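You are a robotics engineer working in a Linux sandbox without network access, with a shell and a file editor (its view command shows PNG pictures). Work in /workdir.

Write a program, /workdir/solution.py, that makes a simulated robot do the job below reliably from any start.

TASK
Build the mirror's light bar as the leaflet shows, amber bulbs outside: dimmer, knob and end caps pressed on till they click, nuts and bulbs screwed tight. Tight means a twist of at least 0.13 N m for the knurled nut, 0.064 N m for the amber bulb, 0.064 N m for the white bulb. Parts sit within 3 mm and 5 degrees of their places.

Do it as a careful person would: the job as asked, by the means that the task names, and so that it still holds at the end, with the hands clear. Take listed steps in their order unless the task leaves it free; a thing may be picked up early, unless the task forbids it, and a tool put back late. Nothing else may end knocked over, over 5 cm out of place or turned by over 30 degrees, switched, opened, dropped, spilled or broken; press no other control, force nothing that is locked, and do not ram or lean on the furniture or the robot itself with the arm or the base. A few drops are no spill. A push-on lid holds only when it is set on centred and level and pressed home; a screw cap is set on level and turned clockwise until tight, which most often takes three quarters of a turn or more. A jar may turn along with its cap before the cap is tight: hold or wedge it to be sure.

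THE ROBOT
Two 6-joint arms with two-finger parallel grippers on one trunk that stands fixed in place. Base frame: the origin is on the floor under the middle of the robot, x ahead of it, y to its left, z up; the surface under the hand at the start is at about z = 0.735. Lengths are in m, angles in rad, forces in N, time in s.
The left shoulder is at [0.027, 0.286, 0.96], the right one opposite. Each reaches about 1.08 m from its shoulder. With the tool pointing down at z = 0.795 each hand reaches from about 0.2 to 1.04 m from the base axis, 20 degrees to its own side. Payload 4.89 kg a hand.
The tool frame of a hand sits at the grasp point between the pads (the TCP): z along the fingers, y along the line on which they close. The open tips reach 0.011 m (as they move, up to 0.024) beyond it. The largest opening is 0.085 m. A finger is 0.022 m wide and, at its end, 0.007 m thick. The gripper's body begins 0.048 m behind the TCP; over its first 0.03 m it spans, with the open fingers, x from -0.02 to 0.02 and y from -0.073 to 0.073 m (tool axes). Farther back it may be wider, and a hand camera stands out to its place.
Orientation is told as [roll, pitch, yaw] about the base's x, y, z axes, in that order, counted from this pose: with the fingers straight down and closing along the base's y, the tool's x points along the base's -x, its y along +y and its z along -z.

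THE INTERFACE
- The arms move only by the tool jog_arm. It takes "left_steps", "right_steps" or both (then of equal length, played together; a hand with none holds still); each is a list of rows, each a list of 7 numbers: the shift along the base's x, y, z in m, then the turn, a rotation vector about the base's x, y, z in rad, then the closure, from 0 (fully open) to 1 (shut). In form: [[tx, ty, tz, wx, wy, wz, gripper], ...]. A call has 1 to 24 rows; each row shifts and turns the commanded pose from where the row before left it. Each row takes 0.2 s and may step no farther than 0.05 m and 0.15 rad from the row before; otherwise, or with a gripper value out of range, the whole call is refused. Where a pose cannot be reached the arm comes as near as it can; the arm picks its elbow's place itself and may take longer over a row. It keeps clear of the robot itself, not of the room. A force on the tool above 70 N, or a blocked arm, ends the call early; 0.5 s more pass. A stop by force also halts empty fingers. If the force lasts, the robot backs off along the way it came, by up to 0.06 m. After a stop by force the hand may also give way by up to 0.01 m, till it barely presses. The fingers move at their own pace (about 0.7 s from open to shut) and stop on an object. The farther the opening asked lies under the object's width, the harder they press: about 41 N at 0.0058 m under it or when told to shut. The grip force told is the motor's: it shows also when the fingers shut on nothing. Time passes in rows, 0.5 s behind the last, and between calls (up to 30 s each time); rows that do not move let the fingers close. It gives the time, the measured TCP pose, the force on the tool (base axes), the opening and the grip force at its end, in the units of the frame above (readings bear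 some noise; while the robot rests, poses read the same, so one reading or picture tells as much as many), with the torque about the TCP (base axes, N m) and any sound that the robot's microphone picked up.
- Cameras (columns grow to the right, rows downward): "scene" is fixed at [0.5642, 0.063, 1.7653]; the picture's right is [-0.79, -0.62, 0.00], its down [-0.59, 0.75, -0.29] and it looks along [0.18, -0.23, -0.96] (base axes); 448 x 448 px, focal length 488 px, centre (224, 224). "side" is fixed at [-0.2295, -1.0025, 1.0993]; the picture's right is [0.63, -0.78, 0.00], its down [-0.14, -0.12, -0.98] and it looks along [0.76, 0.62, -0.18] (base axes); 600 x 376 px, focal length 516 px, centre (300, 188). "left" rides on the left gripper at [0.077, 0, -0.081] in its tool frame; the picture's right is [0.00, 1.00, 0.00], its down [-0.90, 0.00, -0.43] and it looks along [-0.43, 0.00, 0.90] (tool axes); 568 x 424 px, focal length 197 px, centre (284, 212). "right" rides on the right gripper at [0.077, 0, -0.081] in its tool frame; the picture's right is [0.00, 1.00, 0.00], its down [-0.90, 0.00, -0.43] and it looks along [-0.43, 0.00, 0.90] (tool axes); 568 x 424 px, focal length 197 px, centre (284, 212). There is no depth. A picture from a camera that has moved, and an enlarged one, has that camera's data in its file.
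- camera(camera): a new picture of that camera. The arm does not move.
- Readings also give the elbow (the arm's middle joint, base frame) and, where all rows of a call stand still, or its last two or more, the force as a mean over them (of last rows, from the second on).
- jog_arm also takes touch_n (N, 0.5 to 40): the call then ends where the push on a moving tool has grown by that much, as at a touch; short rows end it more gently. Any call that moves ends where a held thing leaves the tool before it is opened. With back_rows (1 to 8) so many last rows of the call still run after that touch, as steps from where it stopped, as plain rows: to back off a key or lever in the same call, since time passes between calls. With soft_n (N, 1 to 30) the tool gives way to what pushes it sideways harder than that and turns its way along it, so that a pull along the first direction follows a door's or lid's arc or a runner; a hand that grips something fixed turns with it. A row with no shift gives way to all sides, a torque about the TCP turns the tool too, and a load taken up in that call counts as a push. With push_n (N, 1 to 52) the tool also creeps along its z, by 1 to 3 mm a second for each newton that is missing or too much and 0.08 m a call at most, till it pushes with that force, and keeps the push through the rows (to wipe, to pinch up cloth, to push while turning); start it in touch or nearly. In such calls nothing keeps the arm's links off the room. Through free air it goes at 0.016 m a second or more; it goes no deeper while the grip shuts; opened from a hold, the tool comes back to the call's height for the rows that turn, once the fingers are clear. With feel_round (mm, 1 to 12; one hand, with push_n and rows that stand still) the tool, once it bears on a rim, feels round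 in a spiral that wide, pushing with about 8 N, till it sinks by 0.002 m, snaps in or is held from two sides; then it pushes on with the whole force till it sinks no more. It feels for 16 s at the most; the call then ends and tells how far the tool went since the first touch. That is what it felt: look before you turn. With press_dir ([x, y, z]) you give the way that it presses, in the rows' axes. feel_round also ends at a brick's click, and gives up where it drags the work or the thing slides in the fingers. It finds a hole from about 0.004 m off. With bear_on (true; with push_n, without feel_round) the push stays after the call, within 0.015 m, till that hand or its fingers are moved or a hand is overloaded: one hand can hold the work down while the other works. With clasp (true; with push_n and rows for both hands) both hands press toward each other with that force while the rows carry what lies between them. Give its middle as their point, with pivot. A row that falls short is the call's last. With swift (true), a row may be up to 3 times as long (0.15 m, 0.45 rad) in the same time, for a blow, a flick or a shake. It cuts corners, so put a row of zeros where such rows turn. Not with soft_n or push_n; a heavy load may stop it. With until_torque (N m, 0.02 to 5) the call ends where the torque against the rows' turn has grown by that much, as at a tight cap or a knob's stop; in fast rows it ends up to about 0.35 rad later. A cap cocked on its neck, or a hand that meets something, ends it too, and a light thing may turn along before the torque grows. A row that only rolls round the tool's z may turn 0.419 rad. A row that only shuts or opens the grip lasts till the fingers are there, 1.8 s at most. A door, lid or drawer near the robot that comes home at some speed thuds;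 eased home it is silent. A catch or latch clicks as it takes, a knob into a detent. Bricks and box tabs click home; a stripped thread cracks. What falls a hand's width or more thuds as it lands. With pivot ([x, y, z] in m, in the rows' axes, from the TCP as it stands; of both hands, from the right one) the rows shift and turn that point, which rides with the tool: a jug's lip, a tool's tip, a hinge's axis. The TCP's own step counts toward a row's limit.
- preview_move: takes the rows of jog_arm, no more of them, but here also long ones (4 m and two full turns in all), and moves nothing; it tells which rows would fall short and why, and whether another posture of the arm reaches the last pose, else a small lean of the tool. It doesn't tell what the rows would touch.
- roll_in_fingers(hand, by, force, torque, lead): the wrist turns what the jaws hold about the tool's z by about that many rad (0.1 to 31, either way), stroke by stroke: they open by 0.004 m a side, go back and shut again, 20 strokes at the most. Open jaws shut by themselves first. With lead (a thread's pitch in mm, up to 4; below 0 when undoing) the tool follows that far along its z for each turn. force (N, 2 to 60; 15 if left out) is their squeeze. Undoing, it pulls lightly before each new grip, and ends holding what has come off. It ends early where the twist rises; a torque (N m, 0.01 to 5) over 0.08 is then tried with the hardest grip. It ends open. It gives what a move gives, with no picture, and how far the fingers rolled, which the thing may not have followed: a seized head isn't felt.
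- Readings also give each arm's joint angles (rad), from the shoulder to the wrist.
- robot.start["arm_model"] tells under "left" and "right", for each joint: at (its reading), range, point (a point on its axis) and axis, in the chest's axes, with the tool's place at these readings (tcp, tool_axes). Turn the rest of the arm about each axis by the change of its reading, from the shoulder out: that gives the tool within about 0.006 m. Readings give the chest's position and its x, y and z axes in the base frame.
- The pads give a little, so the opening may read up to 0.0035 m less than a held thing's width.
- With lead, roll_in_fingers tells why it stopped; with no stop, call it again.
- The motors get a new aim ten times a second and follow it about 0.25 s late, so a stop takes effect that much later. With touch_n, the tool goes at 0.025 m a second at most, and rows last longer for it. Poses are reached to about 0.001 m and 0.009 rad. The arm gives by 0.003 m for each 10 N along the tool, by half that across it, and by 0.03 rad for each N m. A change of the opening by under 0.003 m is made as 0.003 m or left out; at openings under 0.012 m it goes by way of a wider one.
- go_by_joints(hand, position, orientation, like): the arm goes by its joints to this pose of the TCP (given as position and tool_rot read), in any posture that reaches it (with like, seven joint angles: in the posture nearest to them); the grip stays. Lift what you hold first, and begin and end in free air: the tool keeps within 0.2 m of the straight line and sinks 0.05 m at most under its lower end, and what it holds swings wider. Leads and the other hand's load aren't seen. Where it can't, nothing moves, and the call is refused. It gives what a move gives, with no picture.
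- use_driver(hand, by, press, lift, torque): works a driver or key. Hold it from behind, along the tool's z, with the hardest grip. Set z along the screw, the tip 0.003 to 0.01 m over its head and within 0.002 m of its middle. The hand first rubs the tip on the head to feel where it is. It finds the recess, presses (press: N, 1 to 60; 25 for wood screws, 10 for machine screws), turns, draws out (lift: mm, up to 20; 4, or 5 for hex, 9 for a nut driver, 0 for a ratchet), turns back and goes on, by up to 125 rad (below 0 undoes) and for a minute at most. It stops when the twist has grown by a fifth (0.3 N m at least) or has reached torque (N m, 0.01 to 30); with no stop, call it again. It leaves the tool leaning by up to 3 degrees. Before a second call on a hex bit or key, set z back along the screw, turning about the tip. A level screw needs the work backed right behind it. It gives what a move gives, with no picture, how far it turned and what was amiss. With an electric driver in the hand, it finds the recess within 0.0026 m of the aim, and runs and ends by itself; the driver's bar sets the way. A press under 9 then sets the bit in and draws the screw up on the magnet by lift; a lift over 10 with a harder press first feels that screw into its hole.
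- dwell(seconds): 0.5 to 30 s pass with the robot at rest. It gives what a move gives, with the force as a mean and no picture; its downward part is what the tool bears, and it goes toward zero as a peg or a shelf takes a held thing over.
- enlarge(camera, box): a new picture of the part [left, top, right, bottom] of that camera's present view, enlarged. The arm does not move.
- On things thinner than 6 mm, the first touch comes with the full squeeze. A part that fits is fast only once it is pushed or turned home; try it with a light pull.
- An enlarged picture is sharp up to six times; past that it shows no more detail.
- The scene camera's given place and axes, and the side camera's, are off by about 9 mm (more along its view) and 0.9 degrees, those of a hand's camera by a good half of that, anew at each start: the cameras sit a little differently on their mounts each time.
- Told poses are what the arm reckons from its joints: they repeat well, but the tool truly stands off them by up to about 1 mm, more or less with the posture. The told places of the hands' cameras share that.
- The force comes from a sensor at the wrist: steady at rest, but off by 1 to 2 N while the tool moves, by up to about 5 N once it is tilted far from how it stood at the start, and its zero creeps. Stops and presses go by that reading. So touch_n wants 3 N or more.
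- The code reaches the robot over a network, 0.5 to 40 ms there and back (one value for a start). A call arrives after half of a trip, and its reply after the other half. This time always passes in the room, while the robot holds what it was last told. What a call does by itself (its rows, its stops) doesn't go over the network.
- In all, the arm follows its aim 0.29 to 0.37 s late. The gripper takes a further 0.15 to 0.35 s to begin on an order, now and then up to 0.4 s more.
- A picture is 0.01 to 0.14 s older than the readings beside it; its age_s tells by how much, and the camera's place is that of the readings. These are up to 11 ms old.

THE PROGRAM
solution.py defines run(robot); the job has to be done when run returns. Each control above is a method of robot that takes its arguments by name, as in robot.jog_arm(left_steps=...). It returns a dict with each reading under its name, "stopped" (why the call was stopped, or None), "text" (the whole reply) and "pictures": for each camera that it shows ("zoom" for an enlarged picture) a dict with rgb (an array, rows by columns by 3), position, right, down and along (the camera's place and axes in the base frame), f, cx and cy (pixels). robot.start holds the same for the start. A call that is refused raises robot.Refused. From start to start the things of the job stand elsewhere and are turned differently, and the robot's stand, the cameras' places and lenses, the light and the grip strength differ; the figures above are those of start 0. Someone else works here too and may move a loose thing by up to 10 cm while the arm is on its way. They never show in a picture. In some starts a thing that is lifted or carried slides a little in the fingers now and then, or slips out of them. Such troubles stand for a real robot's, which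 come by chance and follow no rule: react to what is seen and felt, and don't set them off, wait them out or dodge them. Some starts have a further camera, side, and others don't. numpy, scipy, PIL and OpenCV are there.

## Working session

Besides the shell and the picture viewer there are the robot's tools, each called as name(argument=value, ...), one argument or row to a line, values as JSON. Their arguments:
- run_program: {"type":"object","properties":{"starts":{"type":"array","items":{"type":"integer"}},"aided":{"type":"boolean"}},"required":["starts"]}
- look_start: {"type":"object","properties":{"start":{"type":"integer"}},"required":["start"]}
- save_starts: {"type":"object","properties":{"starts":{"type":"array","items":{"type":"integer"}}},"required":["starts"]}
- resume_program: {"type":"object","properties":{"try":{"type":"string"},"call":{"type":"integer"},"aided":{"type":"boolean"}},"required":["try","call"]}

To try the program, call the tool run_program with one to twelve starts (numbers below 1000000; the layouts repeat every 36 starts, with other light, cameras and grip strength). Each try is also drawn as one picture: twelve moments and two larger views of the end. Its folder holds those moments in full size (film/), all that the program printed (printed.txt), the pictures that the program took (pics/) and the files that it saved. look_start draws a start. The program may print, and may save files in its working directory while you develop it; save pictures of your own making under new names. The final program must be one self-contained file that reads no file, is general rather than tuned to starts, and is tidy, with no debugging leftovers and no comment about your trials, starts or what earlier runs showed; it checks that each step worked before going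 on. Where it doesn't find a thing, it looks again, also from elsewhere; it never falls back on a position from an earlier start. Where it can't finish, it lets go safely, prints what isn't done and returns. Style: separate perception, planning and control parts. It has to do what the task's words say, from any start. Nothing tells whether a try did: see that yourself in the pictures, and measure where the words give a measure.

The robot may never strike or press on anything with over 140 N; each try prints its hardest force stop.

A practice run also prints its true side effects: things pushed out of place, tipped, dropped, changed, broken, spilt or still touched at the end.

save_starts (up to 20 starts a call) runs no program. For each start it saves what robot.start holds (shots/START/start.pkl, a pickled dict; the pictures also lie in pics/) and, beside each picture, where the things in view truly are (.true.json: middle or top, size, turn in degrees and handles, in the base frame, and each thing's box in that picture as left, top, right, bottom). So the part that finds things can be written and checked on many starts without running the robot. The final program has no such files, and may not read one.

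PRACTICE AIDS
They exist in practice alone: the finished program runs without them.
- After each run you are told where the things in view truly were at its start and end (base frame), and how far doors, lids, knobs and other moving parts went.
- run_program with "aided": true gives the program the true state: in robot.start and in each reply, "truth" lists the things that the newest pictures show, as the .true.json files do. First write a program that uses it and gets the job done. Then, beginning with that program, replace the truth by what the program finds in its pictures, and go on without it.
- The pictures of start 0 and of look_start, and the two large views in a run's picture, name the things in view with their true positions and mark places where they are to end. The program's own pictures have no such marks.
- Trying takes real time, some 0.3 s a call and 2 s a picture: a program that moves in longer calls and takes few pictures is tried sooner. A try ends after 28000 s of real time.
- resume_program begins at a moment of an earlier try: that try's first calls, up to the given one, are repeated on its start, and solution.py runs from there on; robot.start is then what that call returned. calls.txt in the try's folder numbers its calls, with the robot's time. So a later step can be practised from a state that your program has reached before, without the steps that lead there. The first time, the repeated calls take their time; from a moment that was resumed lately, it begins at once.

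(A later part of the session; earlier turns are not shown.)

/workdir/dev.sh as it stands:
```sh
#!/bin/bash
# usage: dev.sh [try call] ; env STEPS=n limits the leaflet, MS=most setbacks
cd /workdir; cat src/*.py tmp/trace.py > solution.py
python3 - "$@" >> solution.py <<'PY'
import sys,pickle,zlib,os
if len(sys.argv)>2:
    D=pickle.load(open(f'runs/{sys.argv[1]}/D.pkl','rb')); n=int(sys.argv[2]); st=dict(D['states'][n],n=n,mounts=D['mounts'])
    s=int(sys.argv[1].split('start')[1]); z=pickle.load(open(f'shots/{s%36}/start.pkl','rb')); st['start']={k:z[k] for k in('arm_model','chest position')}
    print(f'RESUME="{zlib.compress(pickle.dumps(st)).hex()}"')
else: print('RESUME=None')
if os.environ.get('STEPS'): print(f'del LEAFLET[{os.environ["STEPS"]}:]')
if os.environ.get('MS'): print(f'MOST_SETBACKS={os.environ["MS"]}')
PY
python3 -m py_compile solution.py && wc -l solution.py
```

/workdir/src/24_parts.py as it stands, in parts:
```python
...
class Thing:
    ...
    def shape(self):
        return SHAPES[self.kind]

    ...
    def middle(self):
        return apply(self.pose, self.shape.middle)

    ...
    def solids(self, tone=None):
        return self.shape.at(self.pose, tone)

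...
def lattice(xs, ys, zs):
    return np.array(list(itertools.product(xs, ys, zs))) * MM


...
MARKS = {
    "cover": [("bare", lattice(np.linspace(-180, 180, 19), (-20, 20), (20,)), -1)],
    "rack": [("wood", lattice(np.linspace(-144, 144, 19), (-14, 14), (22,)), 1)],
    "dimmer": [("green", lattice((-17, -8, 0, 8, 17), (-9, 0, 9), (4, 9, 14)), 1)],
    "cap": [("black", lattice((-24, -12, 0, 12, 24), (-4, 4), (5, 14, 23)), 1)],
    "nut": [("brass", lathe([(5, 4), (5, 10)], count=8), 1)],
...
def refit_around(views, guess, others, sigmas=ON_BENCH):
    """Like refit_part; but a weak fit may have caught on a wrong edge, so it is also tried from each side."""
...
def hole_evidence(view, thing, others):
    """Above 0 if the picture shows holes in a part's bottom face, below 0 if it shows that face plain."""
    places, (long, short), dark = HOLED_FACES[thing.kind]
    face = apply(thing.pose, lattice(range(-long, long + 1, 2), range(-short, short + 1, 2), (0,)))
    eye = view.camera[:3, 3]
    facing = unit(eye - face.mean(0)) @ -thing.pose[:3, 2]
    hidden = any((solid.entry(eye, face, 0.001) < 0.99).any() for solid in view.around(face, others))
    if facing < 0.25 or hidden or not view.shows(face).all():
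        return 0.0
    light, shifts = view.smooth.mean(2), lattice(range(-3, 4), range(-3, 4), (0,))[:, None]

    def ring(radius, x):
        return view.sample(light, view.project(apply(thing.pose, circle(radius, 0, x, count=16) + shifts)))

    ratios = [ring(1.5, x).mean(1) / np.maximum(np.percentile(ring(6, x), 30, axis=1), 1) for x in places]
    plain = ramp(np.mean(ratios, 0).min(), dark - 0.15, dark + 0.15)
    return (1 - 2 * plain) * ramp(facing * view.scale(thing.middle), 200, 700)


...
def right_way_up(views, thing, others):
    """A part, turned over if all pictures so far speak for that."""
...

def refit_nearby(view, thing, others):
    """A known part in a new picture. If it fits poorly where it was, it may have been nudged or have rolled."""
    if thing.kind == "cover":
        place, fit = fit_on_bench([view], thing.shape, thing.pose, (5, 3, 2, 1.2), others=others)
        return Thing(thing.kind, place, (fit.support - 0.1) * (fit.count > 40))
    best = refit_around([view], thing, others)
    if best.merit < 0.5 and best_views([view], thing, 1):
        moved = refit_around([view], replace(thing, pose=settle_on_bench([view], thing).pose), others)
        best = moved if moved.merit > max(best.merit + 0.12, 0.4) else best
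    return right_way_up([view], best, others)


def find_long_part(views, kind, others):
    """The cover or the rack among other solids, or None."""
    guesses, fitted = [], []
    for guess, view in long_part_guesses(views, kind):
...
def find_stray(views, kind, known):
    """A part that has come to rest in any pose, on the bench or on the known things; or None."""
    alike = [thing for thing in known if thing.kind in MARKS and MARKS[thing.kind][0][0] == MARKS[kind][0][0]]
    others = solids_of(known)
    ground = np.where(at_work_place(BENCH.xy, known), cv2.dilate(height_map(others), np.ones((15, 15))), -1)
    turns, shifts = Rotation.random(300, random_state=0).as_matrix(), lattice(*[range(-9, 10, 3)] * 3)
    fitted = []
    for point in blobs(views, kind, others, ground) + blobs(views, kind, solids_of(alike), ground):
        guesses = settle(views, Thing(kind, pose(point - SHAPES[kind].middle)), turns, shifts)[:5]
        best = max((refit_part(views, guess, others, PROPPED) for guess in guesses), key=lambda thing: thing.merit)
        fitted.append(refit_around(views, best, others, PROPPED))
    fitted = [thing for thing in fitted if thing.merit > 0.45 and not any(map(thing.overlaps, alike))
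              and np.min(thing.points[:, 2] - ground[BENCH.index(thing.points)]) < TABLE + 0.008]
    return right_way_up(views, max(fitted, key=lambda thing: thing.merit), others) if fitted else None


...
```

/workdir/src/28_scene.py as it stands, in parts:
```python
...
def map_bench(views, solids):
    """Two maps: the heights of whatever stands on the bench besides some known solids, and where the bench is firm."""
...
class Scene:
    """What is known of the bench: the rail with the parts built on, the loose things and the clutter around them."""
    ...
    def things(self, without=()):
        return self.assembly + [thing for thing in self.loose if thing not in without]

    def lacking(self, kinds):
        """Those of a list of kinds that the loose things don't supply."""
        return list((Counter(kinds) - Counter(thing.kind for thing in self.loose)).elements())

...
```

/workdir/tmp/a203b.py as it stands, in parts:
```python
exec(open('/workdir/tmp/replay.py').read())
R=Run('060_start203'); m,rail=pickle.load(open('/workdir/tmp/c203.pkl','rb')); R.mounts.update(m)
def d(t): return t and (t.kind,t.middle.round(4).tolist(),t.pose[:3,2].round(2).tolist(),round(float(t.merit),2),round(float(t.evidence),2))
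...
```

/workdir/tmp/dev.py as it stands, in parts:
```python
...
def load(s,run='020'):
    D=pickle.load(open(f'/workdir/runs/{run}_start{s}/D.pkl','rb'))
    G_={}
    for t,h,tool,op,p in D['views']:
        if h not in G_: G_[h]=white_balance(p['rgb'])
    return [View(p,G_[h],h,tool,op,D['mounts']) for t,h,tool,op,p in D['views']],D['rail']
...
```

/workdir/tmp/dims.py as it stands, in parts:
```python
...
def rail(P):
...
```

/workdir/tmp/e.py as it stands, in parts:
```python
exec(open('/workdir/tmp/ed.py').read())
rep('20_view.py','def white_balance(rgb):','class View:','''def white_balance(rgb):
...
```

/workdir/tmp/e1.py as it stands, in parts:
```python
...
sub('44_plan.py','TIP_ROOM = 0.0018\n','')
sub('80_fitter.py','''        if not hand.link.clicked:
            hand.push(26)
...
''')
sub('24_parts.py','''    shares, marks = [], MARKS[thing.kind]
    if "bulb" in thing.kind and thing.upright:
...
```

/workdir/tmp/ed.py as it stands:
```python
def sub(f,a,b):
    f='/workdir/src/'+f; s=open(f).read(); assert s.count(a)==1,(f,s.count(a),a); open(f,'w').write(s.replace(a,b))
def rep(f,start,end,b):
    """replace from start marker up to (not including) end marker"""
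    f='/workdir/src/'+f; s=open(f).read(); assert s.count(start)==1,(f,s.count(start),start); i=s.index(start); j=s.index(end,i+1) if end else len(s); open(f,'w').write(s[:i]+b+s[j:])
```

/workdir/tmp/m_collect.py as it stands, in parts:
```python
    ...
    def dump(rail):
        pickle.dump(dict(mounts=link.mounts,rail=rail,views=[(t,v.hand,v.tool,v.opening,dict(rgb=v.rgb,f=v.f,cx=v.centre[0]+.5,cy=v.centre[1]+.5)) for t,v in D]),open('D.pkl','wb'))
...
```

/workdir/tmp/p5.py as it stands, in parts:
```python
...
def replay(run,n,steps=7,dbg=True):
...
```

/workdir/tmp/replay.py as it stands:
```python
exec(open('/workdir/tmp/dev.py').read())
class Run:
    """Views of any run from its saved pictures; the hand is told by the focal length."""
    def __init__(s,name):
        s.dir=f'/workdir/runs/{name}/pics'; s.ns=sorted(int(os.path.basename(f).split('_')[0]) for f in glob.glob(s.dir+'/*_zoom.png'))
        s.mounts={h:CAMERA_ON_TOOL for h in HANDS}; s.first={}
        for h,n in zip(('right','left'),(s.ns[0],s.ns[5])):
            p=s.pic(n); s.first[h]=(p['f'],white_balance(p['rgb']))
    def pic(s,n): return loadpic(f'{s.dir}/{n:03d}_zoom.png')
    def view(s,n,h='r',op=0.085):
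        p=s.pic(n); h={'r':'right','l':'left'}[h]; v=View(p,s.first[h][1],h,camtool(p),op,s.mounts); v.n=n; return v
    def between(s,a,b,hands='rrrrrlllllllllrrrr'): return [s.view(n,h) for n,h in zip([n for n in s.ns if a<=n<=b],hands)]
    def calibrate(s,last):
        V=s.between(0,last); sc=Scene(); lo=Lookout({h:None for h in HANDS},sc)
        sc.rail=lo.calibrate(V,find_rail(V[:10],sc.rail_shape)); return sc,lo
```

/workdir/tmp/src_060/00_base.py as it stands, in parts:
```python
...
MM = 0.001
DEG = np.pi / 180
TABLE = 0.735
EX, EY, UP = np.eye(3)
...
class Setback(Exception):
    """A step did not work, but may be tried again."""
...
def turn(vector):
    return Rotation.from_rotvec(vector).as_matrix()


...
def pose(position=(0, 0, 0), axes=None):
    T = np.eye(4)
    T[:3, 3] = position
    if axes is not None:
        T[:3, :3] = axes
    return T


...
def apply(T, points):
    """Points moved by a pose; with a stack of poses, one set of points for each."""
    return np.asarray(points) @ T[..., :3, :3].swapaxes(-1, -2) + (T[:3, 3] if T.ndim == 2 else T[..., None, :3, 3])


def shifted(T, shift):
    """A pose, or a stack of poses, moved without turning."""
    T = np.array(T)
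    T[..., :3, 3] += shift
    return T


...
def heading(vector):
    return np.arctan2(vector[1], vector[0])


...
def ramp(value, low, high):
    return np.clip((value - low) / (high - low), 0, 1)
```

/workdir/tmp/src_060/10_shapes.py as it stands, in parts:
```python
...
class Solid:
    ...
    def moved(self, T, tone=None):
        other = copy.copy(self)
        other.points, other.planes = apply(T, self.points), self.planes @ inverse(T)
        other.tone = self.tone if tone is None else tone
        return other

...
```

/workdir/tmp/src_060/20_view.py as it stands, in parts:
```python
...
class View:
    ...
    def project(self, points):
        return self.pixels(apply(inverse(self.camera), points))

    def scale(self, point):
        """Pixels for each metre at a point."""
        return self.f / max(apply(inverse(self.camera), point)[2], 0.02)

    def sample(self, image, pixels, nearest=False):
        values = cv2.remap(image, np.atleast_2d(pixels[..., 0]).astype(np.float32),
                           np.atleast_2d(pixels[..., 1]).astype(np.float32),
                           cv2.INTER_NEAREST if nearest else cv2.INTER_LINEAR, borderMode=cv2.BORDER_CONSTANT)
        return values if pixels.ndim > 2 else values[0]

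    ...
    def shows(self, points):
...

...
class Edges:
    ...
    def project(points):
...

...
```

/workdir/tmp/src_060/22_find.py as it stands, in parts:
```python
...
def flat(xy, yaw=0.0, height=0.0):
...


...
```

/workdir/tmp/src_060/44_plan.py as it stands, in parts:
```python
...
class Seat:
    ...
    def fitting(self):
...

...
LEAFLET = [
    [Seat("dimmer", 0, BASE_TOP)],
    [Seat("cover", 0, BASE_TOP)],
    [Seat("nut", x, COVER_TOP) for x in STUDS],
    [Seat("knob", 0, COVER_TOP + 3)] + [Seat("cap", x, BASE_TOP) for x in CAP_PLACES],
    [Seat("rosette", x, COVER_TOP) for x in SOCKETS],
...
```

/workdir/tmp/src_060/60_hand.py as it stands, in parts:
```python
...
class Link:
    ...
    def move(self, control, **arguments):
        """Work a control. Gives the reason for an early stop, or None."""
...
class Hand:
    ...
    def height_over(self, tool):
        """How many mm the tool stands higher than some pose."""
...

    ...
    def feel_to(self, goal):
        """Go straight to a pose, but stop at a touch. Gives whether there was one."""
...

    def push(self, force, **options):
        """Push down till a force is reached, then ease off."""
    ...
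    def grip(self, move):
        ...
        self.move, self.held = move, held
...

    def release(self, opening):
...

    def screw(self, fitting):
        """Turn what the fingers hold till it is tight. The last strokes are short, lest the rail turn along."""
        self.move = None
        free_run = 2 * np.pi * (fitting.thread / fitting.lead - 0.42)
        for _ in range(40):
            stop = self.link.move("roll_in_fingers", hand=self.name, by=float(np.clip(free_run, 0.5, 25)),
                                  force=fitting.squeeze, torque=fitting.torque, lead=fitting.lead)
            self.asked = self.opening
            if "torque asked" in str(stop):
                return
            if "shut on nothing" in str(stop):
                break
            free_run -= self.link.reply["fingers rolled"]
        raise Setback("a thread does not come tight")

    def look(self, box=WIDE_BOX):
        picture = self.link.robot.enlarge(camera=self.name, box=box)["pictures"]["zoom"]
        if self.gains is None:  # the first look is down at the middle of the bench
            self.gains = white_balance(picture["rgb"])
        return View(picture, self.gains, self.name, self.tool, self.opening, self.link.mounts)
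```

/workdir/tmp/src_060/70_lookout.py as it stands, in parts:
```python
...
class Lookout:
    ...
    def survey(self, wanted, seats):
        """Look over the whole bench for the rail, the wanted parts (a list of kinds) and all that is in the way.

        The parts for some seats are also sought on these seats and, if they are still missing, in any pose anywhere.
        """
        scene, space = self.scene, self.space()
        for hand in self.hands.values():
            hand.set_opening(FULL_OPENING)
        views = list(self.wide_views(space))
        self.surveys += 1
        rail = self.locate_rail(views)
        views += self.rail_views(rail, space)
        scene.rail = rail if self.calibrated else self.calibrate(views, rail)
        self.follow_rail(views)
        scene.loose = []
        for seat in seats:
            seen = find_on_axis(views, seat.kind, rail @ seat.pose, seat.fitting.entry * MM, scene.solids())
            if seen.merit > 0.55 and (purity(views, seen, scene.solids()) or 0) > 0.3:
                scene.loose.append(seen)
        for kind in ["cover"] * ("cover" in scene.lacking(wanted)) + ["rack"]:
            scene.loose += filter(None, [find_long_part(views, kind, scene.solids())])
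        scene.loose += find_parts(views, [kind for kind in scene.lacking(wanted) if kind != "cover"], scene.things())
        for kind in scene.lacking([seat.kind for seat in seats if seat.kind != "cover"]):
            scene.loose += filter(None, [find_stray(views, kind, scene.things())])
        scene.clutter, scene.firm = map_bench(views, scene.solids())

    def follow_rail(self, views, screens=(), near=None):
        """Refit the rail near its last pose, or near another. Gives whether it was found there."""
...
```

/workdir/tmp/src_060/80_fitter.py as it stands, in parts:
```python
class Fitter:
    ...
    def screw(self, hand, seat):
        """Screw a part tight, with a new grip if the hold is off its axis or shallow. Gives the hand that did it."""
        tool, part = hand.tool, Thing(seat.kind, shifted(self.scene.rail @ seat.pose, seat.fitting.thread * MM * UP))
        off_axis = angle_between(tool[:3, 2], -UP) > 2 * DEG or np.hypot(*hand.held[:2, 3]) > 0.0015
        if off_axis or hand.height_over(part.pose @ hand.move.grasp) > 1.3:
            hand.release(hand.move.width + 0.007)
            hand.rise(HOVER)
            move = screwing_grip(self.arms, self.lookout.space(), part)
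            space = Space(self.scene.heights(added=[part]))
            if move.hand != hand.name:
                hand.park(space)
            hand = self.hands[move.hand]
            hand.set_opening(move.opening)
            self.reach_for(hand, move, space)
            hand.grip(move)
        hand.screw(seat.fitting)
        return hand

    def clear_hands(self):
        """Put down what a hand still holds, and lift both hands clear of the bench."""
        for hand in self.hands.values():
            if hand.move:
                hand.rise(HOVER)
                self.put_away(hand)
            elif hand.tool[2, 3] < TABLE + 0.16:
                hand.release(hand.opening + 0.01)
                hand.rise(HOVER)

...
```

```bash
cd /workdir && sed -n 80,120p tmp/trace.py; python3 - <<'EOF'
exec(open('tmp/ed.py').read())
sub('24_parts.py','''    alike = [thing for thing in known if thing.kind in MARKS and MARKS[thing.kind][0][0] == MARKS[kind][0][0]]
''','''    tint = MARKS[kind][0][0]
    tints = (tint, "amber") if tint == "brass" else (tint,)
    alike = [thing for thing in known if thing.kind in MARKS and MARKS[thing.kind][0][0] in tints]
''')
sub('70_lookout.py','''        for kind in scene.lacking([seat.kind for seat in seats if seat.kind != "cover"]):
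            scene.loose += filter(None, [find_stray(views, kind, scene.things())])
        scene.clutter, scene.firm = map_bench(views, scene.solids())
''','''        for kind in sorted({seat.kind for seat in seats} - {"cover"}):
            self.add_strays(views, kind, wanted.count(kind))
        scene.clutter, scene.firm = map_bench(views, scene.solids())

    def add_strays(self, views, kind, count):
        """Seek parts of a kind in any pose anywhere, while fewer than so many are found or one of them is doubtful."""
        loose = self.scene.loose
        for _ in range(count):
            found = sorted((thing for thing in loose if thing.kind == kind), key=lambda thing: thing.merit)
            least = found[0].merit + 0.15 if len(found) >= count else 0.0
            stray = find_stray(views, kind, self.scene.things()) if least < 0.7 else None
            if stray is None or stray.merit < least:
                return
            loose.append(stray)
            if len(found) >= count:
                loose.remove(found[0])
''')
rep('60_hand.py','    def screw(self, fitting):','    def look(','''    def screw(self, fitting, length):
        """Run the held part down so many mm of thread. Gives whether it came tight; the fingers end open.

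        The last strokes are short, lest the rail turn along.
        """
        self.move = None
        free_run = 2 * np.pi * (length / fitting.lead - 0.42)
        for _ in range(20):
            stop = self.link.move("roll_in_fingers", hand=self.name, by=float(np.clip(free_run, 0.5, 25)),
                                  force=fitting.squeeze, torque=fitting.torque, lead=fitting.lead)
            self.asked = self.opening
            if "torque asked" in str(stop):
                return True
            if "nothing" in str(stop):
                raise Setback("the fingers have lost the part that they were turning")
            free_run -= self.link.reply["fingers rolled"]
        return False

''')
rep('80_fitter.py','        hand.screw(seat.fitting)\n','    def clear_hands','''        move, length = hand.move, seat.fitting.thread
        for _ in range(3):
            if hand.screw(seat.fitting, length):
                return hand
            hand.grip(move)
            length = self.start_thread(hand, seat.fitting)
        hand.release(move.width + 0.007)
        raise Setback(f"{seat} does not come tight")

    def start_thread(self, hand, fitting):
        """Lift a part that spins freely and set it on again, so that its thread takes. Gives the mm that it rose."""
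        start = hand.tool
        hand.feel_to(shifted(start, (fitting.thread + 2) * MM * UP))
        hand.feel_to(shifted(start, -fitting.thread * MM * UP))
        hand.push(fitting.force)
        return abs(hand.height_over(start))

''')
EOF
grep -n "def survey" -A8 src/70_lookout.py; sed -n '/def screw/,/def clear_hands/p' src/80_fitter.py
```

```text
    if RESUME:
        st=pickle.loads(zlib.decompress(bytes.fromhex(RESUME))); robot.start.setdefault('arm_model',st['start']['arm_model']); robot.start.setdefault('chest position',st['start']['chest position']); NC[0]=st['n']
        def init(r,j,robot):
            sc=j.scene; sc.rail=st['rail']; sc.built=[Thing(*a) for a in st['built']]; sc.loose=[Thing(*a) for a in st['loose']]; sc.clutter,sc.firm=pickle.loads(zlib.decompress(st['maps']))
            j.open_seats=[s for s in j.open_seats if (s.kind,s.x) in st['open']]; j.in_doubt=st['doubt']; j.lookout.calibrated=True
            for n,h in j.hands.items(): h.asked=st['asked'][n]
            h.link.mounts.update(st['mounts'])
        _wrap(Job,'__init__',after=init)
    try: _run(robot)
    finally:
        if JOB[0]: _dump()
        log(f'END {time.time()-T0:.0f}s')
67:    def survey(self, wanted, seats):
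68-        """Look over the whole bench for the rail, the wanted parts (a list of kinds) and all that is in the way.
69-
70-        The parts for some seats are also sought on these seats and, if they are still missing, in any pose anywhere.
71-        """
72-        scene, space = self.scene, self.space()
73-        for hand in self.hands.values():
74-            hand.set_opening(FULL_OPENING)
75-        views = list(self.wide_views(space))
    def screw(self, hand, seat):
        """Screw a part tight, with a new grip if the hold is off its axis or shallow. Gives the hand that did it."""
        tool, part = hand.tool, Thing(seat.kind, shifted(self.scene.rail @ seat.pose, seat.fitting.thread * MM * UP))
        off_axis = angle_between(tool[:3, 2], -UP) > 2 * DEG or np.hypot(*hand.held[:2, 3]) > 0.0015
        if off_axis or hand.height_over(part.pose @ hand.move.grasp) > 1.3:
            hand.release(hand.move.width + 0.007)
            hand.rise(HOVER)
            move = screwing_grip(self.arms, self.lookout.space(), part)
            space = Space(self.scene.heights(added=[part]))
            if move.hand != hand.name:
                hand.park(space)
            hand = self.hands[move.hand]
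            hand.set_opening(move.opening)
            self.reach_for(hand, move, space)
            hand.grip(move)
        move, length = hand.move, seat.fitting.thread
        for _ in range(3):
            if hand.screw(seat.fitting, length):
                return hand
            hand.grip(move)
            length = self.start_thread(hand, seat.fitting)
        hand.release(move.width + 0.007)
        raise Setback(f"{seat} does not come tight")

    def start_thread(self, hand, fitting):
        """Lift a part that spins freely and set it on again, so that its thread takes. Gives the mm that it rose."""
        start = hand.tool
        hand.feel_to(shifted(start, (fitting.thread + 2) * MM * UP))
        hand.feel_to(shifted(start, -fitting.thread * MM * UP))
        hand.push(fitting.force)
        return abs(hand.height_over(start))

    def clear_hands(self):
```

```bash
cd /workdir && python3 - <<'EOF'
exec(open('tmp/ed.py').read())
sub('24_parts.py','''    plain = ramp(np.mean(ratios, 0).min(), dark - 0.15, dark + 0.15)
    return (1 - 2 * plain) * ramp(facing * view.scale(thing.middle), 200, 700)''','''    clearness = np.clip((dark - np.mean(ratios, 0).min()) / 0.15, -1, 3)
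    return clearness * ramp(facing * view.scale(thing.middle), 200, 700)''')
EOF
cat > tmp/a203c.py <<'EOF'
exec(open('/workdir/tmp/replay.py').read())
R=Run('060_start203'); m,rail=pickle.load(open('/workdir/tmp/c203.pkl','rb')); R.mounts.update(m)
def d(t): return t and (t.kind,t.middle.round(4).tolist(),t.pose[:3,2].round(2).tolist(),round(float(t.merit),2),round(float(t.evidence),2))
sc=Scene(); sc.rail,B,L=pickle.load(open(f'/workdir/tmp/s203_135.pkl','rb')); sc.built=[Thing(*x) for x in B]; sc.loose=[Thing(*x) for x in L]
t=[t for t in sc.loose if t.kind=='nut'][1]; t.evidence=0; O=sc.solids([t])
V=R.between(135,176); over=replace(t,pose=t.pose@pose(2*t.shape.middle,turn(EX*np.pi)))
print([(v.n,round(hole_evidence(v,t,O),1),round(hole_evidence(v,over,O),1)) for v in V])
t=right_way_up(V,t,O); print(d(t))
v=R.view(180,'r',0.033); t=refit_nearby(v,t,O); print(d(t), v.project(apply(t.pose,np.array([[0,0,0],[0,0,0.016]]))))
v=R.view(196,'r',0.033); c=v.camera; ray=c[:3,:3]@np.array([(286-284)/v.f,(308-264.6)/v.f,1]); p=c[:3,3]+ray*(TABLE+0.016-c[2,3])/ray[2]
print(d(refit_nearby(v,Thing('nut',flat(p[:2],0),evidence=1.5),O)))
EOF
python3 tmp/a203c.py; python3 tmp/a203b.py 376 413 | tail -12
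```

```text
[(135, 0.0, 0.0), (137, 0.0, 0.0), (140, 0.0, 0.0), (142, 0.0, 0.0), (144, 0.0, 0.0), (148, 0.0, 0.0), (150, 0.0, 0.0), (152, 0.0, 0.0), (154, 0.0, 0.0), (156, 0.0, 0.0), (159, 0.0, 0.0), (161, 0.0, 0.0), (163, 0.0, 0.0), (165, 0.0, 0.0), (169, 0.0, np.float64(-0.6)), (171, 0.0, 0.0), (173, 0.0, 0.0), (176, 0.0, 0.0)]
('nut', [0.6013, -0.317, 0.7444], [1.0, 0.06, -0.0], 0.5, 0.58)
('nut', [0.5985, -0.3173, 0.7444], [1.0, -0.07, 0.0], 0.46, 0.58) [[211.8436 261.8757]
 [183.9003 264.3573]]
('nut', [0.6559, -0.0688, 0.7434], [-0.0, -0.0, -1.0], 0.68, 1.5)
376 ('nut', [0.68, -0.5659, 0.7533], [0.81, -0.39, -0.44], 0.34, 0.0)
376 ('nut', [0.689, -0.6057, 0.7493], [0.0, -0.92, 0.4], 0.23, 0.0)
376 ('nut', [0.6856, 0.3182, 0.7438], [-0.06, 0.92, -0.39], 0.43, 0.0)
376 ('nut', [0.726, -0.0291, 0.7836], [0.04, 0.01, -1.0], 0.9, 0.0)
376 ('nut', [0.8319, 0.138, 0.7669], [-0.28, -0.88, 0.38], 0.0, 0.0)
376 ('nut', [0.6903, -0.6373, 0.7556], [-0.01, -0.92, 0.4], 0.35, 0.0)
376 ('nut', [0.68, -0.5659, 0.7533], [0.81, -0.39, -0.44], 0.34, 0.0)
376 ('nut', [0.689, -0.6057, 0.7493], [0.0, -0.92, 0.4], 0.23, 0.0)
STRAY ('nut', [0.726, -0.0291, 0.7836], [0.04, 0.01, -1.0], 0.9, 21.39)
44 [0.9976] [0.38]
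50 [0.9888] [0.533]
56 [0.6985] [0.5472]
```

```bash
cd /workdir && python3 - <<'EOF'
exec(open('tmp/ed.py').read())
sub('24_parts.py','''def refit_nearby(view, thing, others):''','''def knurl_heading(view, nut):
    """The heading of the grooves on a nut that lies on its side; its outline is too square to tell that."""
    steps = np.arange(-7, 8) / 2
    light = view.sample(view.rgb.mean(2).astype(np.float32), view.project(nut.middle + lattice(steps, steps, (9,))))
    slope_x, slope_y = np.gradient(light.reshape(len(steps), -1))
    return np.angle(-np.sum((slope_x + 1j * slope_y) ** 2)) / 2


def refit_nearby(view, thing, others):''')
sub('24_parts.py','''        best = moved if moved.merit > max(best.merit + 0.12, 0.4) else best
''','''        best = moved if moved.merit > max(best.merit + 0.12, 0.4) else best
    if thing.kind == "nut" and abs(best.pose[2, 2]) < 0.5 and best.merit > 0.2:
        skew = (knurl_heading(view, best) - heading(best.pose[:3, 2]) + np.pi / 2) % np.pi - np.pi / 2
        if abs(skew) > 30 * DEG:
            in_line = pose(best.middle, turn(UP * skew)) @ pose(-best.middle) @ best.pose
            best = refit_around([view], Thing(thing.kind, in_line), others)
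''')
EOF
cat >> tmp/a203c.py <<'EOF'
print([(v.n,round(knurl_heading(v,t)/DEG),int(v.scale(t.middle))) for v in V+[R.view(180,'r',0.033)] if v.shows(t.samples).all()])
EOF
python3 tmp/a203c.py
python3 - <<'EOF'
import pickle,zlib,numpy as np
exec(open('/workdir/tmp/replay.py').read())
R=Run('060_start203'); m,rail=pickle.load(open('/workdir/tmp/c203.pkl','rb')); R.mounts.update(m)
seats=[s for st in LEAFLET for s in st]
def state(a,b,nb):
    V=R.between(a,b); sc=Scene(); sc.rail,B,L=pickle.load(open(f'/workdir/tmp/s203_{a}.pkl','rb')); sc.built=[Thing(*x) for x in B]; sc.loose=[Thing(*x) for x in L]
    cl=map_bench(V,sc.solids())
    return dict(rail=sc.rail,built=B,loose=L,maps=zlib.compress(pickle.dumps(cl)),open=[(s.kind,s.x) for s in seats[2+nb:]],asked={'left':0.085,'right':0.085},doubt=True)
pickle.dump(dict(mounts=dict(R.mounts),states={120:state(135,176,0),262:state(376,413,1)}),open('/workdir/runs/060_start203/D.pkl','wb'))
EOF
sed -n 104,112p runs/060_start203/calls.txt; sed -n 253,264p runs/060_start203/calls.txt
```

```text
[(135, 0.0, 0.0), (137, 0.0, 0.0), (140, 0.0, 0.0), (142, 0.0, 0.0), (144, 0.0, 0.0), (148, 0.0, 0.0), (150, 0.0, 0.0), (152, 0.0, 0.0), (154, 0.0, 0.0), (156, 0.0, 0.0), (159, 0.0, 0.0), (161, 0.0, 0.0), (163, 0.0, 0.0), (165, 0.0, 0.0), (169, 0.0, np.float64(-0.6)), (171, 0.0, 0.0), (173, 0.0, 0.0), (176, 0.0, 0.0)]
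('nut', [0.6013, -0.317, 0.7444], [1.0, 0.06, -0.0], 0.5, 0.58)
('nut', [0.5979, -0.3154, 0.7443], [0.25, 0.97, -0.0], 0.35, 0.0) [[201.0754 252.4201]
 [196.2019 278.6938]]
('nut', [0.6559, -0.0688, 0.7434], [-0.0, -0.0, -1.0], 0.68, 1.5)
[(135, -79, 823), (137, -80, 821), (169, 84, 1352), (171, 79, 1354), (180, 79, 1743)]
104 208.6 s jog_arm
105 210.1 s jog_arm
106 211.7 s jog_arm
107 214.5 s jog_arm
108 216.0 s jog_arm
109 217.4 s jog_arm
110 219.5 s jog_arm
111 221.3 s jog_arm
112 221.3 s enlarge
253 756.0 s jog_arm
254 756.0 s enlarge
255 757.8 s jog_arm
256 760.7 s jog_arm
257 762.3 s jog_arm
258 763.7 s jog_arm
259 765.1 s jog_arm
260 767.2 s jog_arm
261 769.0 s jog_arm
262 772.6 s jog_arm
263 775.9 s jog_arm
264 775.9 s enlarge
```

```bash
cd /workdir && python3 - <<'EOF'
import pickle,zlib,numpy as np
exec(open('/workdir/tmp/replay.py').read())
R=Run('060_start238'); sc,lo=R.calibrate(49); seats=[s for st in LEAFLET for s in st]
print([n for n in R.ns if n<55])
V=R.between(713,750); sc.built=[Thing(s.kind,s.pose) for s in seats[:-4]+seats[-1:]]
print(lo.follow_rail(V),sc.rail[:2,3]); sc.loose=[find_long_part(V,'rack',sc.solids())]
st=dict(rail=sc.rail,built=[(t.kind,t.pose) for t in sc.built],loose=[(t.kind,t.pose,t.merit,t.evidence) for t in sc.loose],maps=zlib.compress(pickle.dumps(map_bench(V,sc.solids()))),open=[(s.kind,s.x) for s in seats[-4:-1]],asked={'left':0.085,'right':0.036},doubt=True)
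pickle.dump(dict(mounts=dict(R.mounts),states={612:st}),open('/workdir/runs/060_start238/D.pkl','wb'))
EOF
MS=2 ./dev.sh 060_start238 612
```

```text
[4, 6, 8, 11, 14, 18, 20, 22, 25, 27, 30, 32, 35, 37, 41, 44, 46, 49, 53]
True [ 0.778  -0.0731]
2577 solution.py
```

resume_program(
  try="060_start238",
  call=612,
)

```text
start 238: the program ran to its end; ended at 2482 s after 231 calls; force stops 0; side effects: none; picture: runs/065_start238/film.png
truly, at the start (base frame, m): lamp rail middle [0.778, -0.077, 0.77], turned -94.0 degrees; steel cover middle [0.882, -0.074, 0.748], turned -91.0 degrees; brass rosette middle [0.69, 0.169, 0.74], turned 8.0 degrees; lamp sleeve middle [0.59, -0.433, 0.746], turned -146.0 degrees; brass rosette middle [0.609, 0.082, 0.74], turned 99.0 degrees; lamp sleeve middle [0.585, -0.207, 0.746], turned 99.0 degrees; brass rosette middle [0.587, 0.006, 0.74], turned -18.0 degrees; lamp sleeve middle [0.786, -0.389, 0.746], turned -112.0 degrees; brass rosette middle [0.593, -0.111, 0.74], turned 11.0 degrees; lamp sleeve middle [0.657, -0.185, 0.746], turned 15.0 degrees; dimmer module middle [0.592, -0.307, 0.75], turned 164.0 degrees; knurled nut middle [0.636, -0.252, 0.743], turned 30.0 degrees; end cap middle [0.902, 0.171, 0.743], turned -85.0 degrees; knurled nut middle [0.697, -0.071, 0.743], turned 138.0 degrees; end cap middle [0.908, -0.368, 0.743], turned -8.0 degrees; dimmer knob middle [0.696, -0.354, 0.743], turned 117.0 degrees
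truly, at the end (base frame, m): lamp rail middle [0.775, -0.076, 0.77], turned -96.0 degrees; steel cover middle [0.776, -0.076, 0.763], turned -96.0 degrees; brass rosette middle [0.78, -0.029, 0.781], turned 36.0 degrees; lamp sleeve middle [0.762, -0.218, 0.797], turned 165.0 degrees; brass rosette middle [0.789, 0.065, 0.781], turned 91.0 degrees; lamp sleeve middle [0.781, -0.029, 0.797], turned -162.0 degrees; brass rosette middle [0.771, -0.123, 0.781], turned -70.0 degrees; lamp sleeve middle [0.771, -0.123, 0.797], turned -51.0 degrees; brass rosette middle [0.762, -0.218, 0.781], turned 75.0 degrees; lamp sleeve middle [0.79, 0.066, 0.797], turned -126.0 degrees; knurled nut middle [0.766, -0.171, 0.784], turned 121.0 degrees; end cap middle [0.795, 0.12, 0.764], turned 84.0 degrees; knurled nut middle [0.785, 0.018, 0.784], turned -14.0 degrees; end cap middle [0.756, -0.273, 0.764], turned -95.0 degrees; dimmer knob middle [0.776, -0.076, 0.787], turned 54.0 degrees; amber bulb middle [0.789, 0.066, 0.827], turned -141.0 degrees
Setback: the amber bulb is not between the fingers.
Setback: no way is found to bring the amber bulb at -142 mm.
Setback: no way is found to bring the amber bulb at -142 mm.
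Not done: the amber bulb at -142 mm.
```

```bash
cd /workdir; d=$(ls -d runs/*_start238 | tail -1); grep -v "'by': 0.5.*strokes=1" $d/log.txt | cut -c1-170 | head -70;  STEPS=3 MS=4 ./dev.sh 060_start203 120
```

```text
[636]   rail True [-5.1 -3.2  0.8] 0.86 sup 0.70 n 1175 [0.11 0.11]
[653]   rail True [ 0.2 -0.5  0.4] 0.01 sup 0.62 n 2233 [0.06 0.07]
[653]   seated? [-0.1 -1.5 -0.1 -0.  -0.   0. ] 0.10
[653]   seated? [-0.1  0.2 -0.   0.  -0.   0. ] 0.11
[653]   seated? [ 0.6 -1.1  0.6 -0.  -0.  -0. ] 0.62
[653] SURVEY 59s [0.7731, -0.0768] 86.4 3 3 whi:0.62 rac:0.76 whi:0.84 amb:0.76
[653] MOVE 61s white bulb right at [0.777, -0.03] tilt 0,0 cost 0.0 -> the white bulb at +48 mm
[656]   part white bulb [-2.9  0.6  0.  -0.  -0.  -1.9] merit 0.13 sup 0.48
[656]   part white bulb [-0.1  0.4  0.   0.   0.  -0.4] merit 0.14 sup 0.45
[658]   part white bulb [2.1 2.3 0.  0.  0.  0.7] merit 0.52 sup 0.69
[658] MOVE 74s white bulb right at [0.779, -0.028] tilt 0,0 cost 0.0 -> the white bulb at -48 mm
[660]   part white bulb [-5.4 -0.1  0.  -0.   0.  -4.2] merit 0.16 sup 0.55
[660]   part white bulb [ 0.6 -0.2  0.   0.   0.   1. ] merit 0.15 sup 0.54
[662]   part white bulb [-0.2  0.2  0.   0.   0.  -0.4] merit 0.60 sup 0.75
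[664]     r {'touch_n': 4.0} z 120.4 F [-1.4 -0.8  0.2] op 0.0584  
[664]     feel err [-0.3 -0.1  0.9  0.   0.1 -0.2]
[664]   grip err [-0.3 -0.1  0.9  0.   0.1 -0.2]
[665]   opening -0.4 force 26.5
[669]   held white bulb fit [-0.7  1.2  0.3  0.2 -0.7 -0. ] sup 0.50 n 60 spread [0.5 0.2 0.5 1.1 1.4 2.6]
[669]   rail True [5.3 1.4 0.3] -1.02 sup 0.96 n 188 [0.12 0.25]
[671]   held white bulb fit [ 0.2  0.6 -0.4 -2.  -0.7  0.1] sup 0.83 n 95 spread [0.5 0.2 0.5 0.5 0.6 2.5]
[673]     r {'touch_n': 4.0} z 128.0 F [-0.5 -0.3  1.4] op 0.0436  TOUCH stopped in row 6 (right hand)=the force on the tool changed by as much as was asked; the commande
[673]     feel err [ 0.1  0.3  4.3  0.   0.1 -0.1]
[674]     r {'push_n': 8} z 128.0 F [-2.5 -1.3  8.2] op 0.0436  
[675]     eased z 128.0 [-1.1 -0.9  3. ]
[675]   inserted True [ 0.1  0.3  8.7  0.   0.1 -0.1]
[680]     r {'touch_n': 4.0} z 127.7 F [-1.  -0.6  0. ] op 0.0581  
[680]     feel err [ 0.   0.1  0.9 -0.1 -0.   0.1]
[680]   grip err [ 0.   0.1  0.9 -0.1 -0.   0.1]
[681]   opening 0.6 force 26.4
[682]     r {'by': 16.210618092523337, 'force': 8, 'torque': 0.1, 'lead': 2.8} z 122.5 F [-0.4 -0.7  0. ] op 0.0644   fingers rolled=16.214 strokes=7
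[687]     r {'by': 0.5, 'force': 8, 'torque': 0.1, 'lead': 2.8} z 123.0 F [-1.1 -0.7  0. ] op 0.0653  the twist at the wrist rose to the torque asked for fingers rolled=0
[690]   rail True [-2.3 -0.8  0.2] 0.07 sup 0.96 n 190 [0.1  0.23]
[690]   seated? [ 0.4  0.3  3.9  0.  -0.  -0. ] 0.99
[690] MOVE 187s white bulb right at [0.574, 0.2] tilt 41,43 cost 2.3 -> the white bulb at +48 mm
[694]   part white bulb [-3.8 -0.9  0.  -0.  -0.  -0.4] merit 0.59 sup 0.91
[694] MOVE 195s white bulb right at [0.57, 0.199] tilt 41,43 cost 2.1 -> the white bulb at +48 mm
[696]   part white bulb [-0.   0.1  0.  -0.   0.   0.1] merit 0.61 sup 0.90
[698]     r {'touch_n': 4.0} z 34.9 F [-3.1  1.   0.8] op 0.0581  
[698]     feel err [ 0.1 -0.7 -0.2  0.  -0.  -0.3]
[698]   grip err [ 0.1 -0.7 -0.2  0.  -0.  -0.3]
[699]   opening -2.1 force 19.6
[702]   held white bulb fit [-0.1  0.7  0.2 -2.6  1.1 -0.1] sup 0.65 n 80 spread [0.6 0.3 0.2 0.4 1.2 2.6]
[702]   rail False [-3.6  5.   0.1] -0.41 sup 0.55 n 64 [0.16 0.54]
[704]   held white bulb fit [-0.6  1.3 -3.3  0.7  1.  -1.3] sup 0.66 n 78 spread [0.6 0.2 0.6 1.4 1.3 2.2]
[704]   rail True [1.  4.2 0.5] -0.11 sup 0.83 n 296 [0.1  0.23]
[706]   held white bulb fit [ 0.2  0.5 -0.4  1.1  1.8 -1. ] sup 0.79 n 92 spread [0.6 0.2 0.2 0.4 1.2 2.5]
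[708]     r {'touch_n': 4.0} z 139.1 F [-2.1 -0.6  2.9] op 0.0416  TOUCH stopped in row 4 (right hand)=the force on the tool changed by as much as was asked; the commande
[708]     feel err [ 0.1  0.6 13.8  0.1 -0.2 -0.1]
[709]     r {'push_n': 8} z 137.4 F [-3.8  1.6  7.1] op 0.0416  
[710]     eased z 137.7 [-4.3  0.6  3.9]
[713]     r {'touch_n': 4.0} z 138.7 F [-0.9 -0.6  2.4] op 0.0416  TOUCH stopped in row 4 (right hand)=the force on the tool changed by as much as was asked; the commande
[713]     feel err [ 0.  -0.2 13.4 -0.   0.5  0. ]
[714]     r {'push_n': 8} z 134.0 F [-4.  -2.1  3.3] op 0.0416  
[715]     r {'push_n': 8} z 133.2 F [-4.3 -2.3  8.1] op 0.0416  
[716]     eased z 133.3 [-3.5 -2.4  3.4]
[718]     r {'push_n': 8} z 131.9 F [-2.8 -0.1  8.6] op 0.0416  
[719]     eased z 131.9 [-1.5 -0.4  3.3]
[719]   inserted True [ 0.1  0.3 11.1  0.4 -0.4  0.1]
[724]     r {'touch_n': 4.0} z 127.1 F [-0.4 -0.5  0.3] op 0.0578  
[724]     feel err [ 0.2  0.1  0.1  0.1 -0.1  0.1]
[724]   grip err [ 0.2  0.1  0.1  0.1 -0.1  0.1]
[725]   opening -0.4 force 26.5
[726]     r {'by': 16.210618092523337, 'force': 8, 'torque': 0.1, 'lead': 2.8} z 123.4 F [-0.8 -0.7  0.2] op 0.0637   fingers rolled=16.214 strokes=7
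[732]     r {'by': 0.5, 'force': 8, 'torque': 0.1, 'lead': 2.8} z 124.1 F [-0.7 -0.8  0.2] op 0.0647  the twist at the wrist rose to the torque asked for fingers rolled=0
[735]   rail True [ 3.3 -0.6  0.3] -0.19 sup 0.67 n 122 [0.36 0.16]
[735]   seated? [-0.2  0.4  3.8  0.  -0.   0. ] 0.99
[735] MOVE 367s amber bulb left at [0.865, 0.238] tilt 25,25 cost 0.4 -> the amber bulb at -142 mm
[739]   part amber bulb [-0.1 -0.4  0.5 -0.   0.  -0.8] merit 0.69 sup 1.00
[741]     l {'touch_n': 4.0} z 74.3 F [ 0.1 -1.1  2.2] op 0.0584  
2578 solution.py
```

```bash
cd /workdir && d=runs/065_start238; grep -v "'by': 0.5.*strokes=1" $d/log.txt | cut -c1-200 | tail -n +70
```

```text
[741]     l {'touch_n': 4.0} z 74.3 F [ 0.1 -1.1  2.2] op 0.0584  
[741]     feel err [-0.2 -0.4  0.9  0.   0.1 -0.1]
[741]   grip err [-0.2 -0.4  0.9  0.   0.1 -0.1]
[742]   opening -0.4 force 25.9
[745]   held amber bulb fit [ 0.5 -0.5 -0.9 -0.6  0.4  0.1] sup 0.70 n 108 spread [0.4 0.1 0.2 0.7 1.1 2.5]
[745]   rail True [-0.1 -0.7 -0.3] -0.38 sup 0.86 n 200 [0.35 0.1 ]
[747]   held amber bulb fit [ 0.3 -0.1 -0.1 -0.4 -1.1  0.1] sup 0.76 n 117 spread [0.4 0.1 0.2 0.5 0.9 2.5]
[749]     l {'touch_n': 4.0} z 135.2 F [ 1.5 -0.6  1.5] op 0.0446  TOUCH stopped in row 5 (left hand)=the force on the tool changed by as much as was asked; the commanded pose now lies on the row's li
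[749]     feel err [ 0.3 -0.1 13.9  0.1 -0.2 -0. ]
[750]     l {'push_n': 8} z 128.9 F [ 1.5 -1.1  5. ] op 0.0446  
[751]     l {'push_n': 8} z 128.8 F [ 0.8 -0.3  9. ] op 0.0446  
[753]     eased z 128.8 [ 1.  -1.3  2.3]
[753]   inserted True [-0.4 -0.5 11.9 -0.  -0.3  0.1]
[760]     r {'touch_n': 4.0} z 126.3 F [-0.5 -0.7  0.2] op 0.0587  
[760]     feel err [ 0.3 -0.2  0.1  0.  -0.   0.1]
[760]   grip err [ 0.3 -0.2  0.1  0.  -0.   0.1]
[761] SETBACK the amber bulb is not between the fingers
[786]   rail True [-3.2 -2.3  0.5] -0.42 sup 0.61 n 1057 [0.11 0.13]
[803]   rail True [-1.  -0.8  0.7] 0.26 sup 0.63 n 2494 [0.06 0.06]
[803]   seated? [ 1.2 -0.4  0.2  0.1  0.1 -0. ] 0.10
[803]   STRAY amber bulb None
[803] SURVEY 484s [0.7762, -0.0763] 84.6 1 0 rac:0.97
[803] SETBACK no way is found to bring the amber bulb at -142 mm
[825]   rail True [-0.6  0.4  0.2] -0.21 sup 0.75 n 1133 [0.1 0.1]
[842]   rail True [ 0.4 -0.3  0.8] 0.2 sup 0.66 n 2459 [0.06 0.06]
[842]   seated? [ 0.6 -1.2  0.2  0.   0.  -0. ] 0.10
[842]   STRAY amber bulb None
[842] SURVEY 565s [0.776, -0.0763] 84.6 1 0 rac:0.90
[842] SETBACK no way is found to bring the amber bulb at -142 mm
[843] END 576s
```

View /workdir/runs/065_start238/film.png

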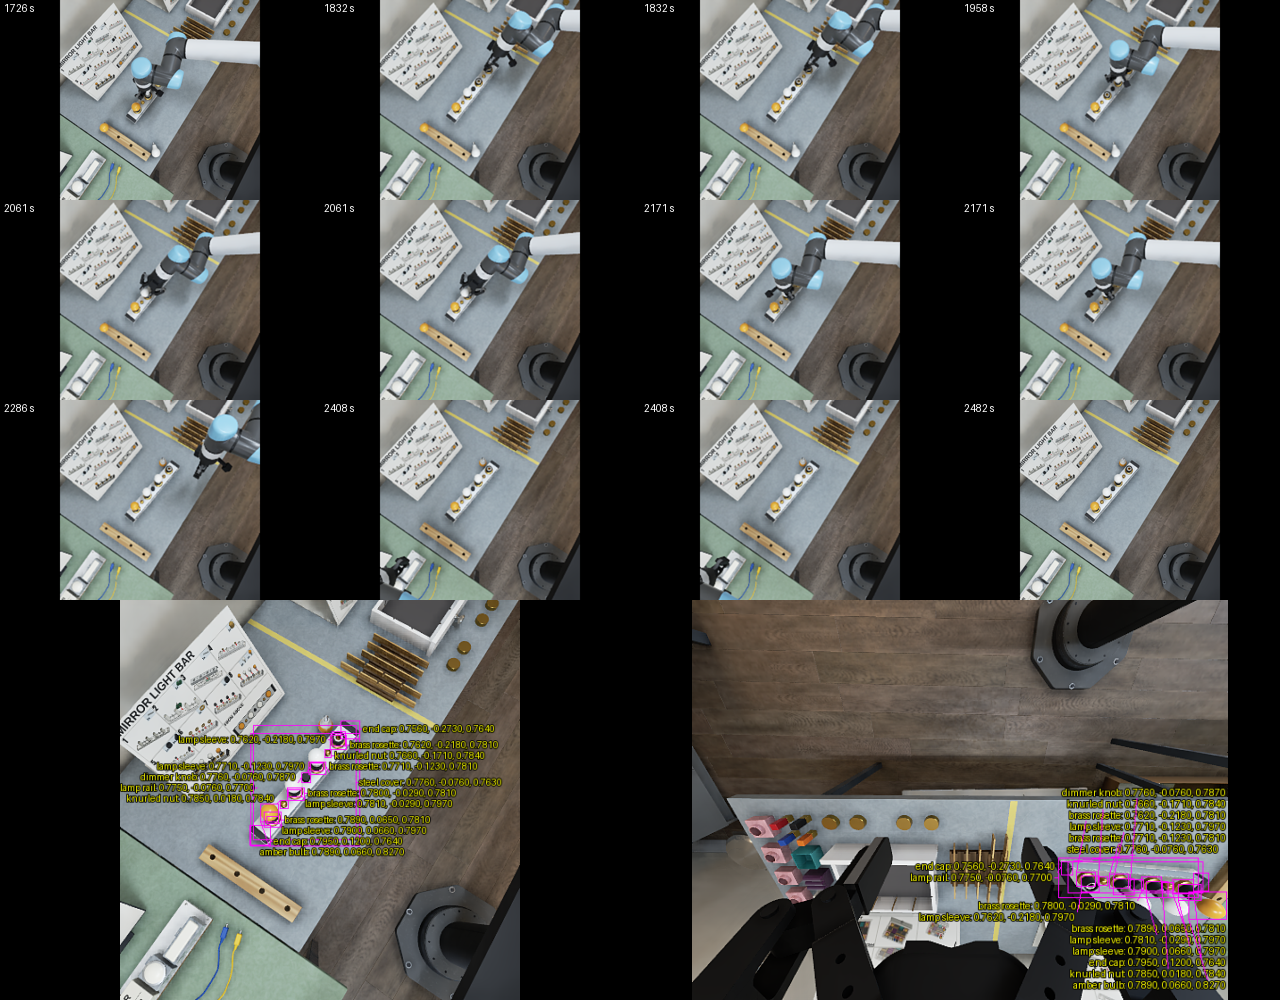

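```bash
cd /workdir && cat > tmp/ins.py <<'EOF'
import glob,re,numpy as np
rows=[]
for f in sorted(glob.glob('/workdir/runs/0[3-6]*/log.txt')):
    L=open(f).read().split('\n'); kind=None
    for i,l in enumerate(L):
        if 'MOVE' in l: kind=l; touches=[]; armed=False
        if not kind or 'bulb' not in kind: continue
        if 'opening' in l and 'force' in l and not armed: armed=True; force=float(l.split()[-1]); touches=[]
        if 'feel err' in l and armed: touches.append(round(float(l.split('[')[2].split()[2])+4.4,1))
        if 'inserted' in l:
            v=[float(x) for x in l.split('[')[2].rstrip(']').split()]
            rest=[]
            for m in L[i+1:]:
                if 'MOVE' in m or 'inserted' in m: break
                rest.append(m)
            out='SET:'+[m for m in rest if 'SETBACK' in m][0][-30:] if any('SETBACK' in m for m in rest) else 'ok' if any('torque asked' in m for m in rest) else '-'
            rows.append((f.split('/')[-2],re.search(r'tilt (\S+)',kind).group(1),force,touches,'True' in l,v[2],out)); touches=[]
print(len(rows))
first=[r for r in rows if r[3] and r[3][0]<16]
print('clean',len(first),np.percentile([r[5] for r in first],[0,5,50,95,100]),[r for r in first if r[6]!='ok' or r[5]>10.5])
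for r in rows:
    if r not in first: print(r)
EOF
python3 tmp/ins.py
```

```text
284
clean 268 [ 7.6    8.335  9.3   10.9   13.2  ] [('031_start2', '30,50', 26.2, [9.6], True, 10.6, 'ok'), ('031_start30', '45,32', 25.1, [9.9], True, 10.9, 'ok'), ('031_start35', '37,37', 23.5, [9.8], True, 10.8, 'ok'), ('033_start4', '37,38', 24.7, [10.3], True, 11.3, 'ok'), ('033_start6', '37,39', 21.4, [9.7], True, 10.8, 'ok'), ('033_start7', '37,37', 39.4, [12.2], True, 13.2, 'ok'), ('033_start8', '37,37', 19.7, [10.1], True, 11.1, 'SET:ulb is not between the fingers'), ('033_start8', '37,37', 18.8, [9.8], True, 10.8, 'ok'), ('035_start70', '25,49', 24.1, [10.1], True, 11.2, 'ok'), ('036_start53', '0,0', 25.5, [10.0], True, 11.0, 'ok'), ('036_start53', '37,37', 25.1, [8.9], True, 9.9, 'SET:bring the white bulb at -48 mm'), ('036_start54', '0,0', 17.7, [9.8], True, 10.8, 'ok'), ('036_start56', '0,0', 34.6, [10.8], True, 11.8, 'ok'), ('036_start56', '0,0', 34.4, [10.6], True, 11.6, 'ok'), ('036_start88', '22,54', 32.2, [11.6], True, 12.6, 'ok'), ('042_start67', '22,67', 17.9, [9.3], True, 12.5, 'ok'), ('042_start67', '37,38', 18.3, [9.7], True, 9.8, 'SET:bring the white bulb at -48 mm'), ('042_start89', '0,0', 23.0, [11.6], True, 11.5, 'ok'), ('042_start92', '0,0', 32.5, [10.9], True, 10.9, 'ok'), ('043_start125', '0,0', 33.7, [11.4], True, 11.4, 'ok'), ('043_start125', '22,68', 21.6, [8.8], True, 8.8, 'SET:ring the amber bulb at +142 mm'), ('043_start37', '18,74', 25.4, [10.9], True, 10.8, 'ok'), ('044_start43', '0,2', 24.3, [11.3], True, 11.3, 'ok'), ('045_start90', '0,1', 17.1, [11.0], True, 10.9, 'ok'), ('053_start76', '22,58', 34.5, [8.9], True, 9.0, 'SET:bring the white bulb at -48 mm')]
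('031_start2', '37,42', 19.4, [19.1], True, 9.7, 'ok')
('031_start27', '45,35', 17.8, [16.3], True, 10.0, 'ok')
('031_start31', '0,0', 29.7, [25.1], True, 12.0, 'SET:48 mm is not seen in its place')
('031_start31', '37,38', 25.3, [18.9], True, 10.8, 'ok')
('031_start31', '37,39', 23.5, [19.6], True, 9.6, 'ok')
('031_start35', '37,37', 23.9, [16.9], True, 9.2, 'ok')
('033_start6', '37,38', 21.2, [16.4], True, 9.7, 'ok')
('033_start7', '37,40', 24.2, [16.4], True, 9.4, 'ok')
('033_start9', '37,37', 33.6, [18.2], True, 8.7, 'ok')
('036_start53', '37,37', 24.2, [19.1], True, 10.7, 'SET:ulb is not between the fingers')
('038_start53', '37,37', 20.4, [19.6, 10.7], True, 9.2, 'ok')
('038_start53', '37,37', 25.4, [20.0, 23.3, 15.5], True, 9.6, 'ok')
('043_start38', '30,50', 35.5, [16.7], True, 9.2, 'ok')
('044_start45', '25,51', 18.8, [19.8, 23.0, 12.9], True, 9.1, 'ok')
('065_start238', '41,43', 19.6, [18.2, 17.8], True, 11.1, 'ok')
('065_start238', '25,25', 25.9, [18.3], True, 11.9, 'SET:ulb is not between the fingers')
```

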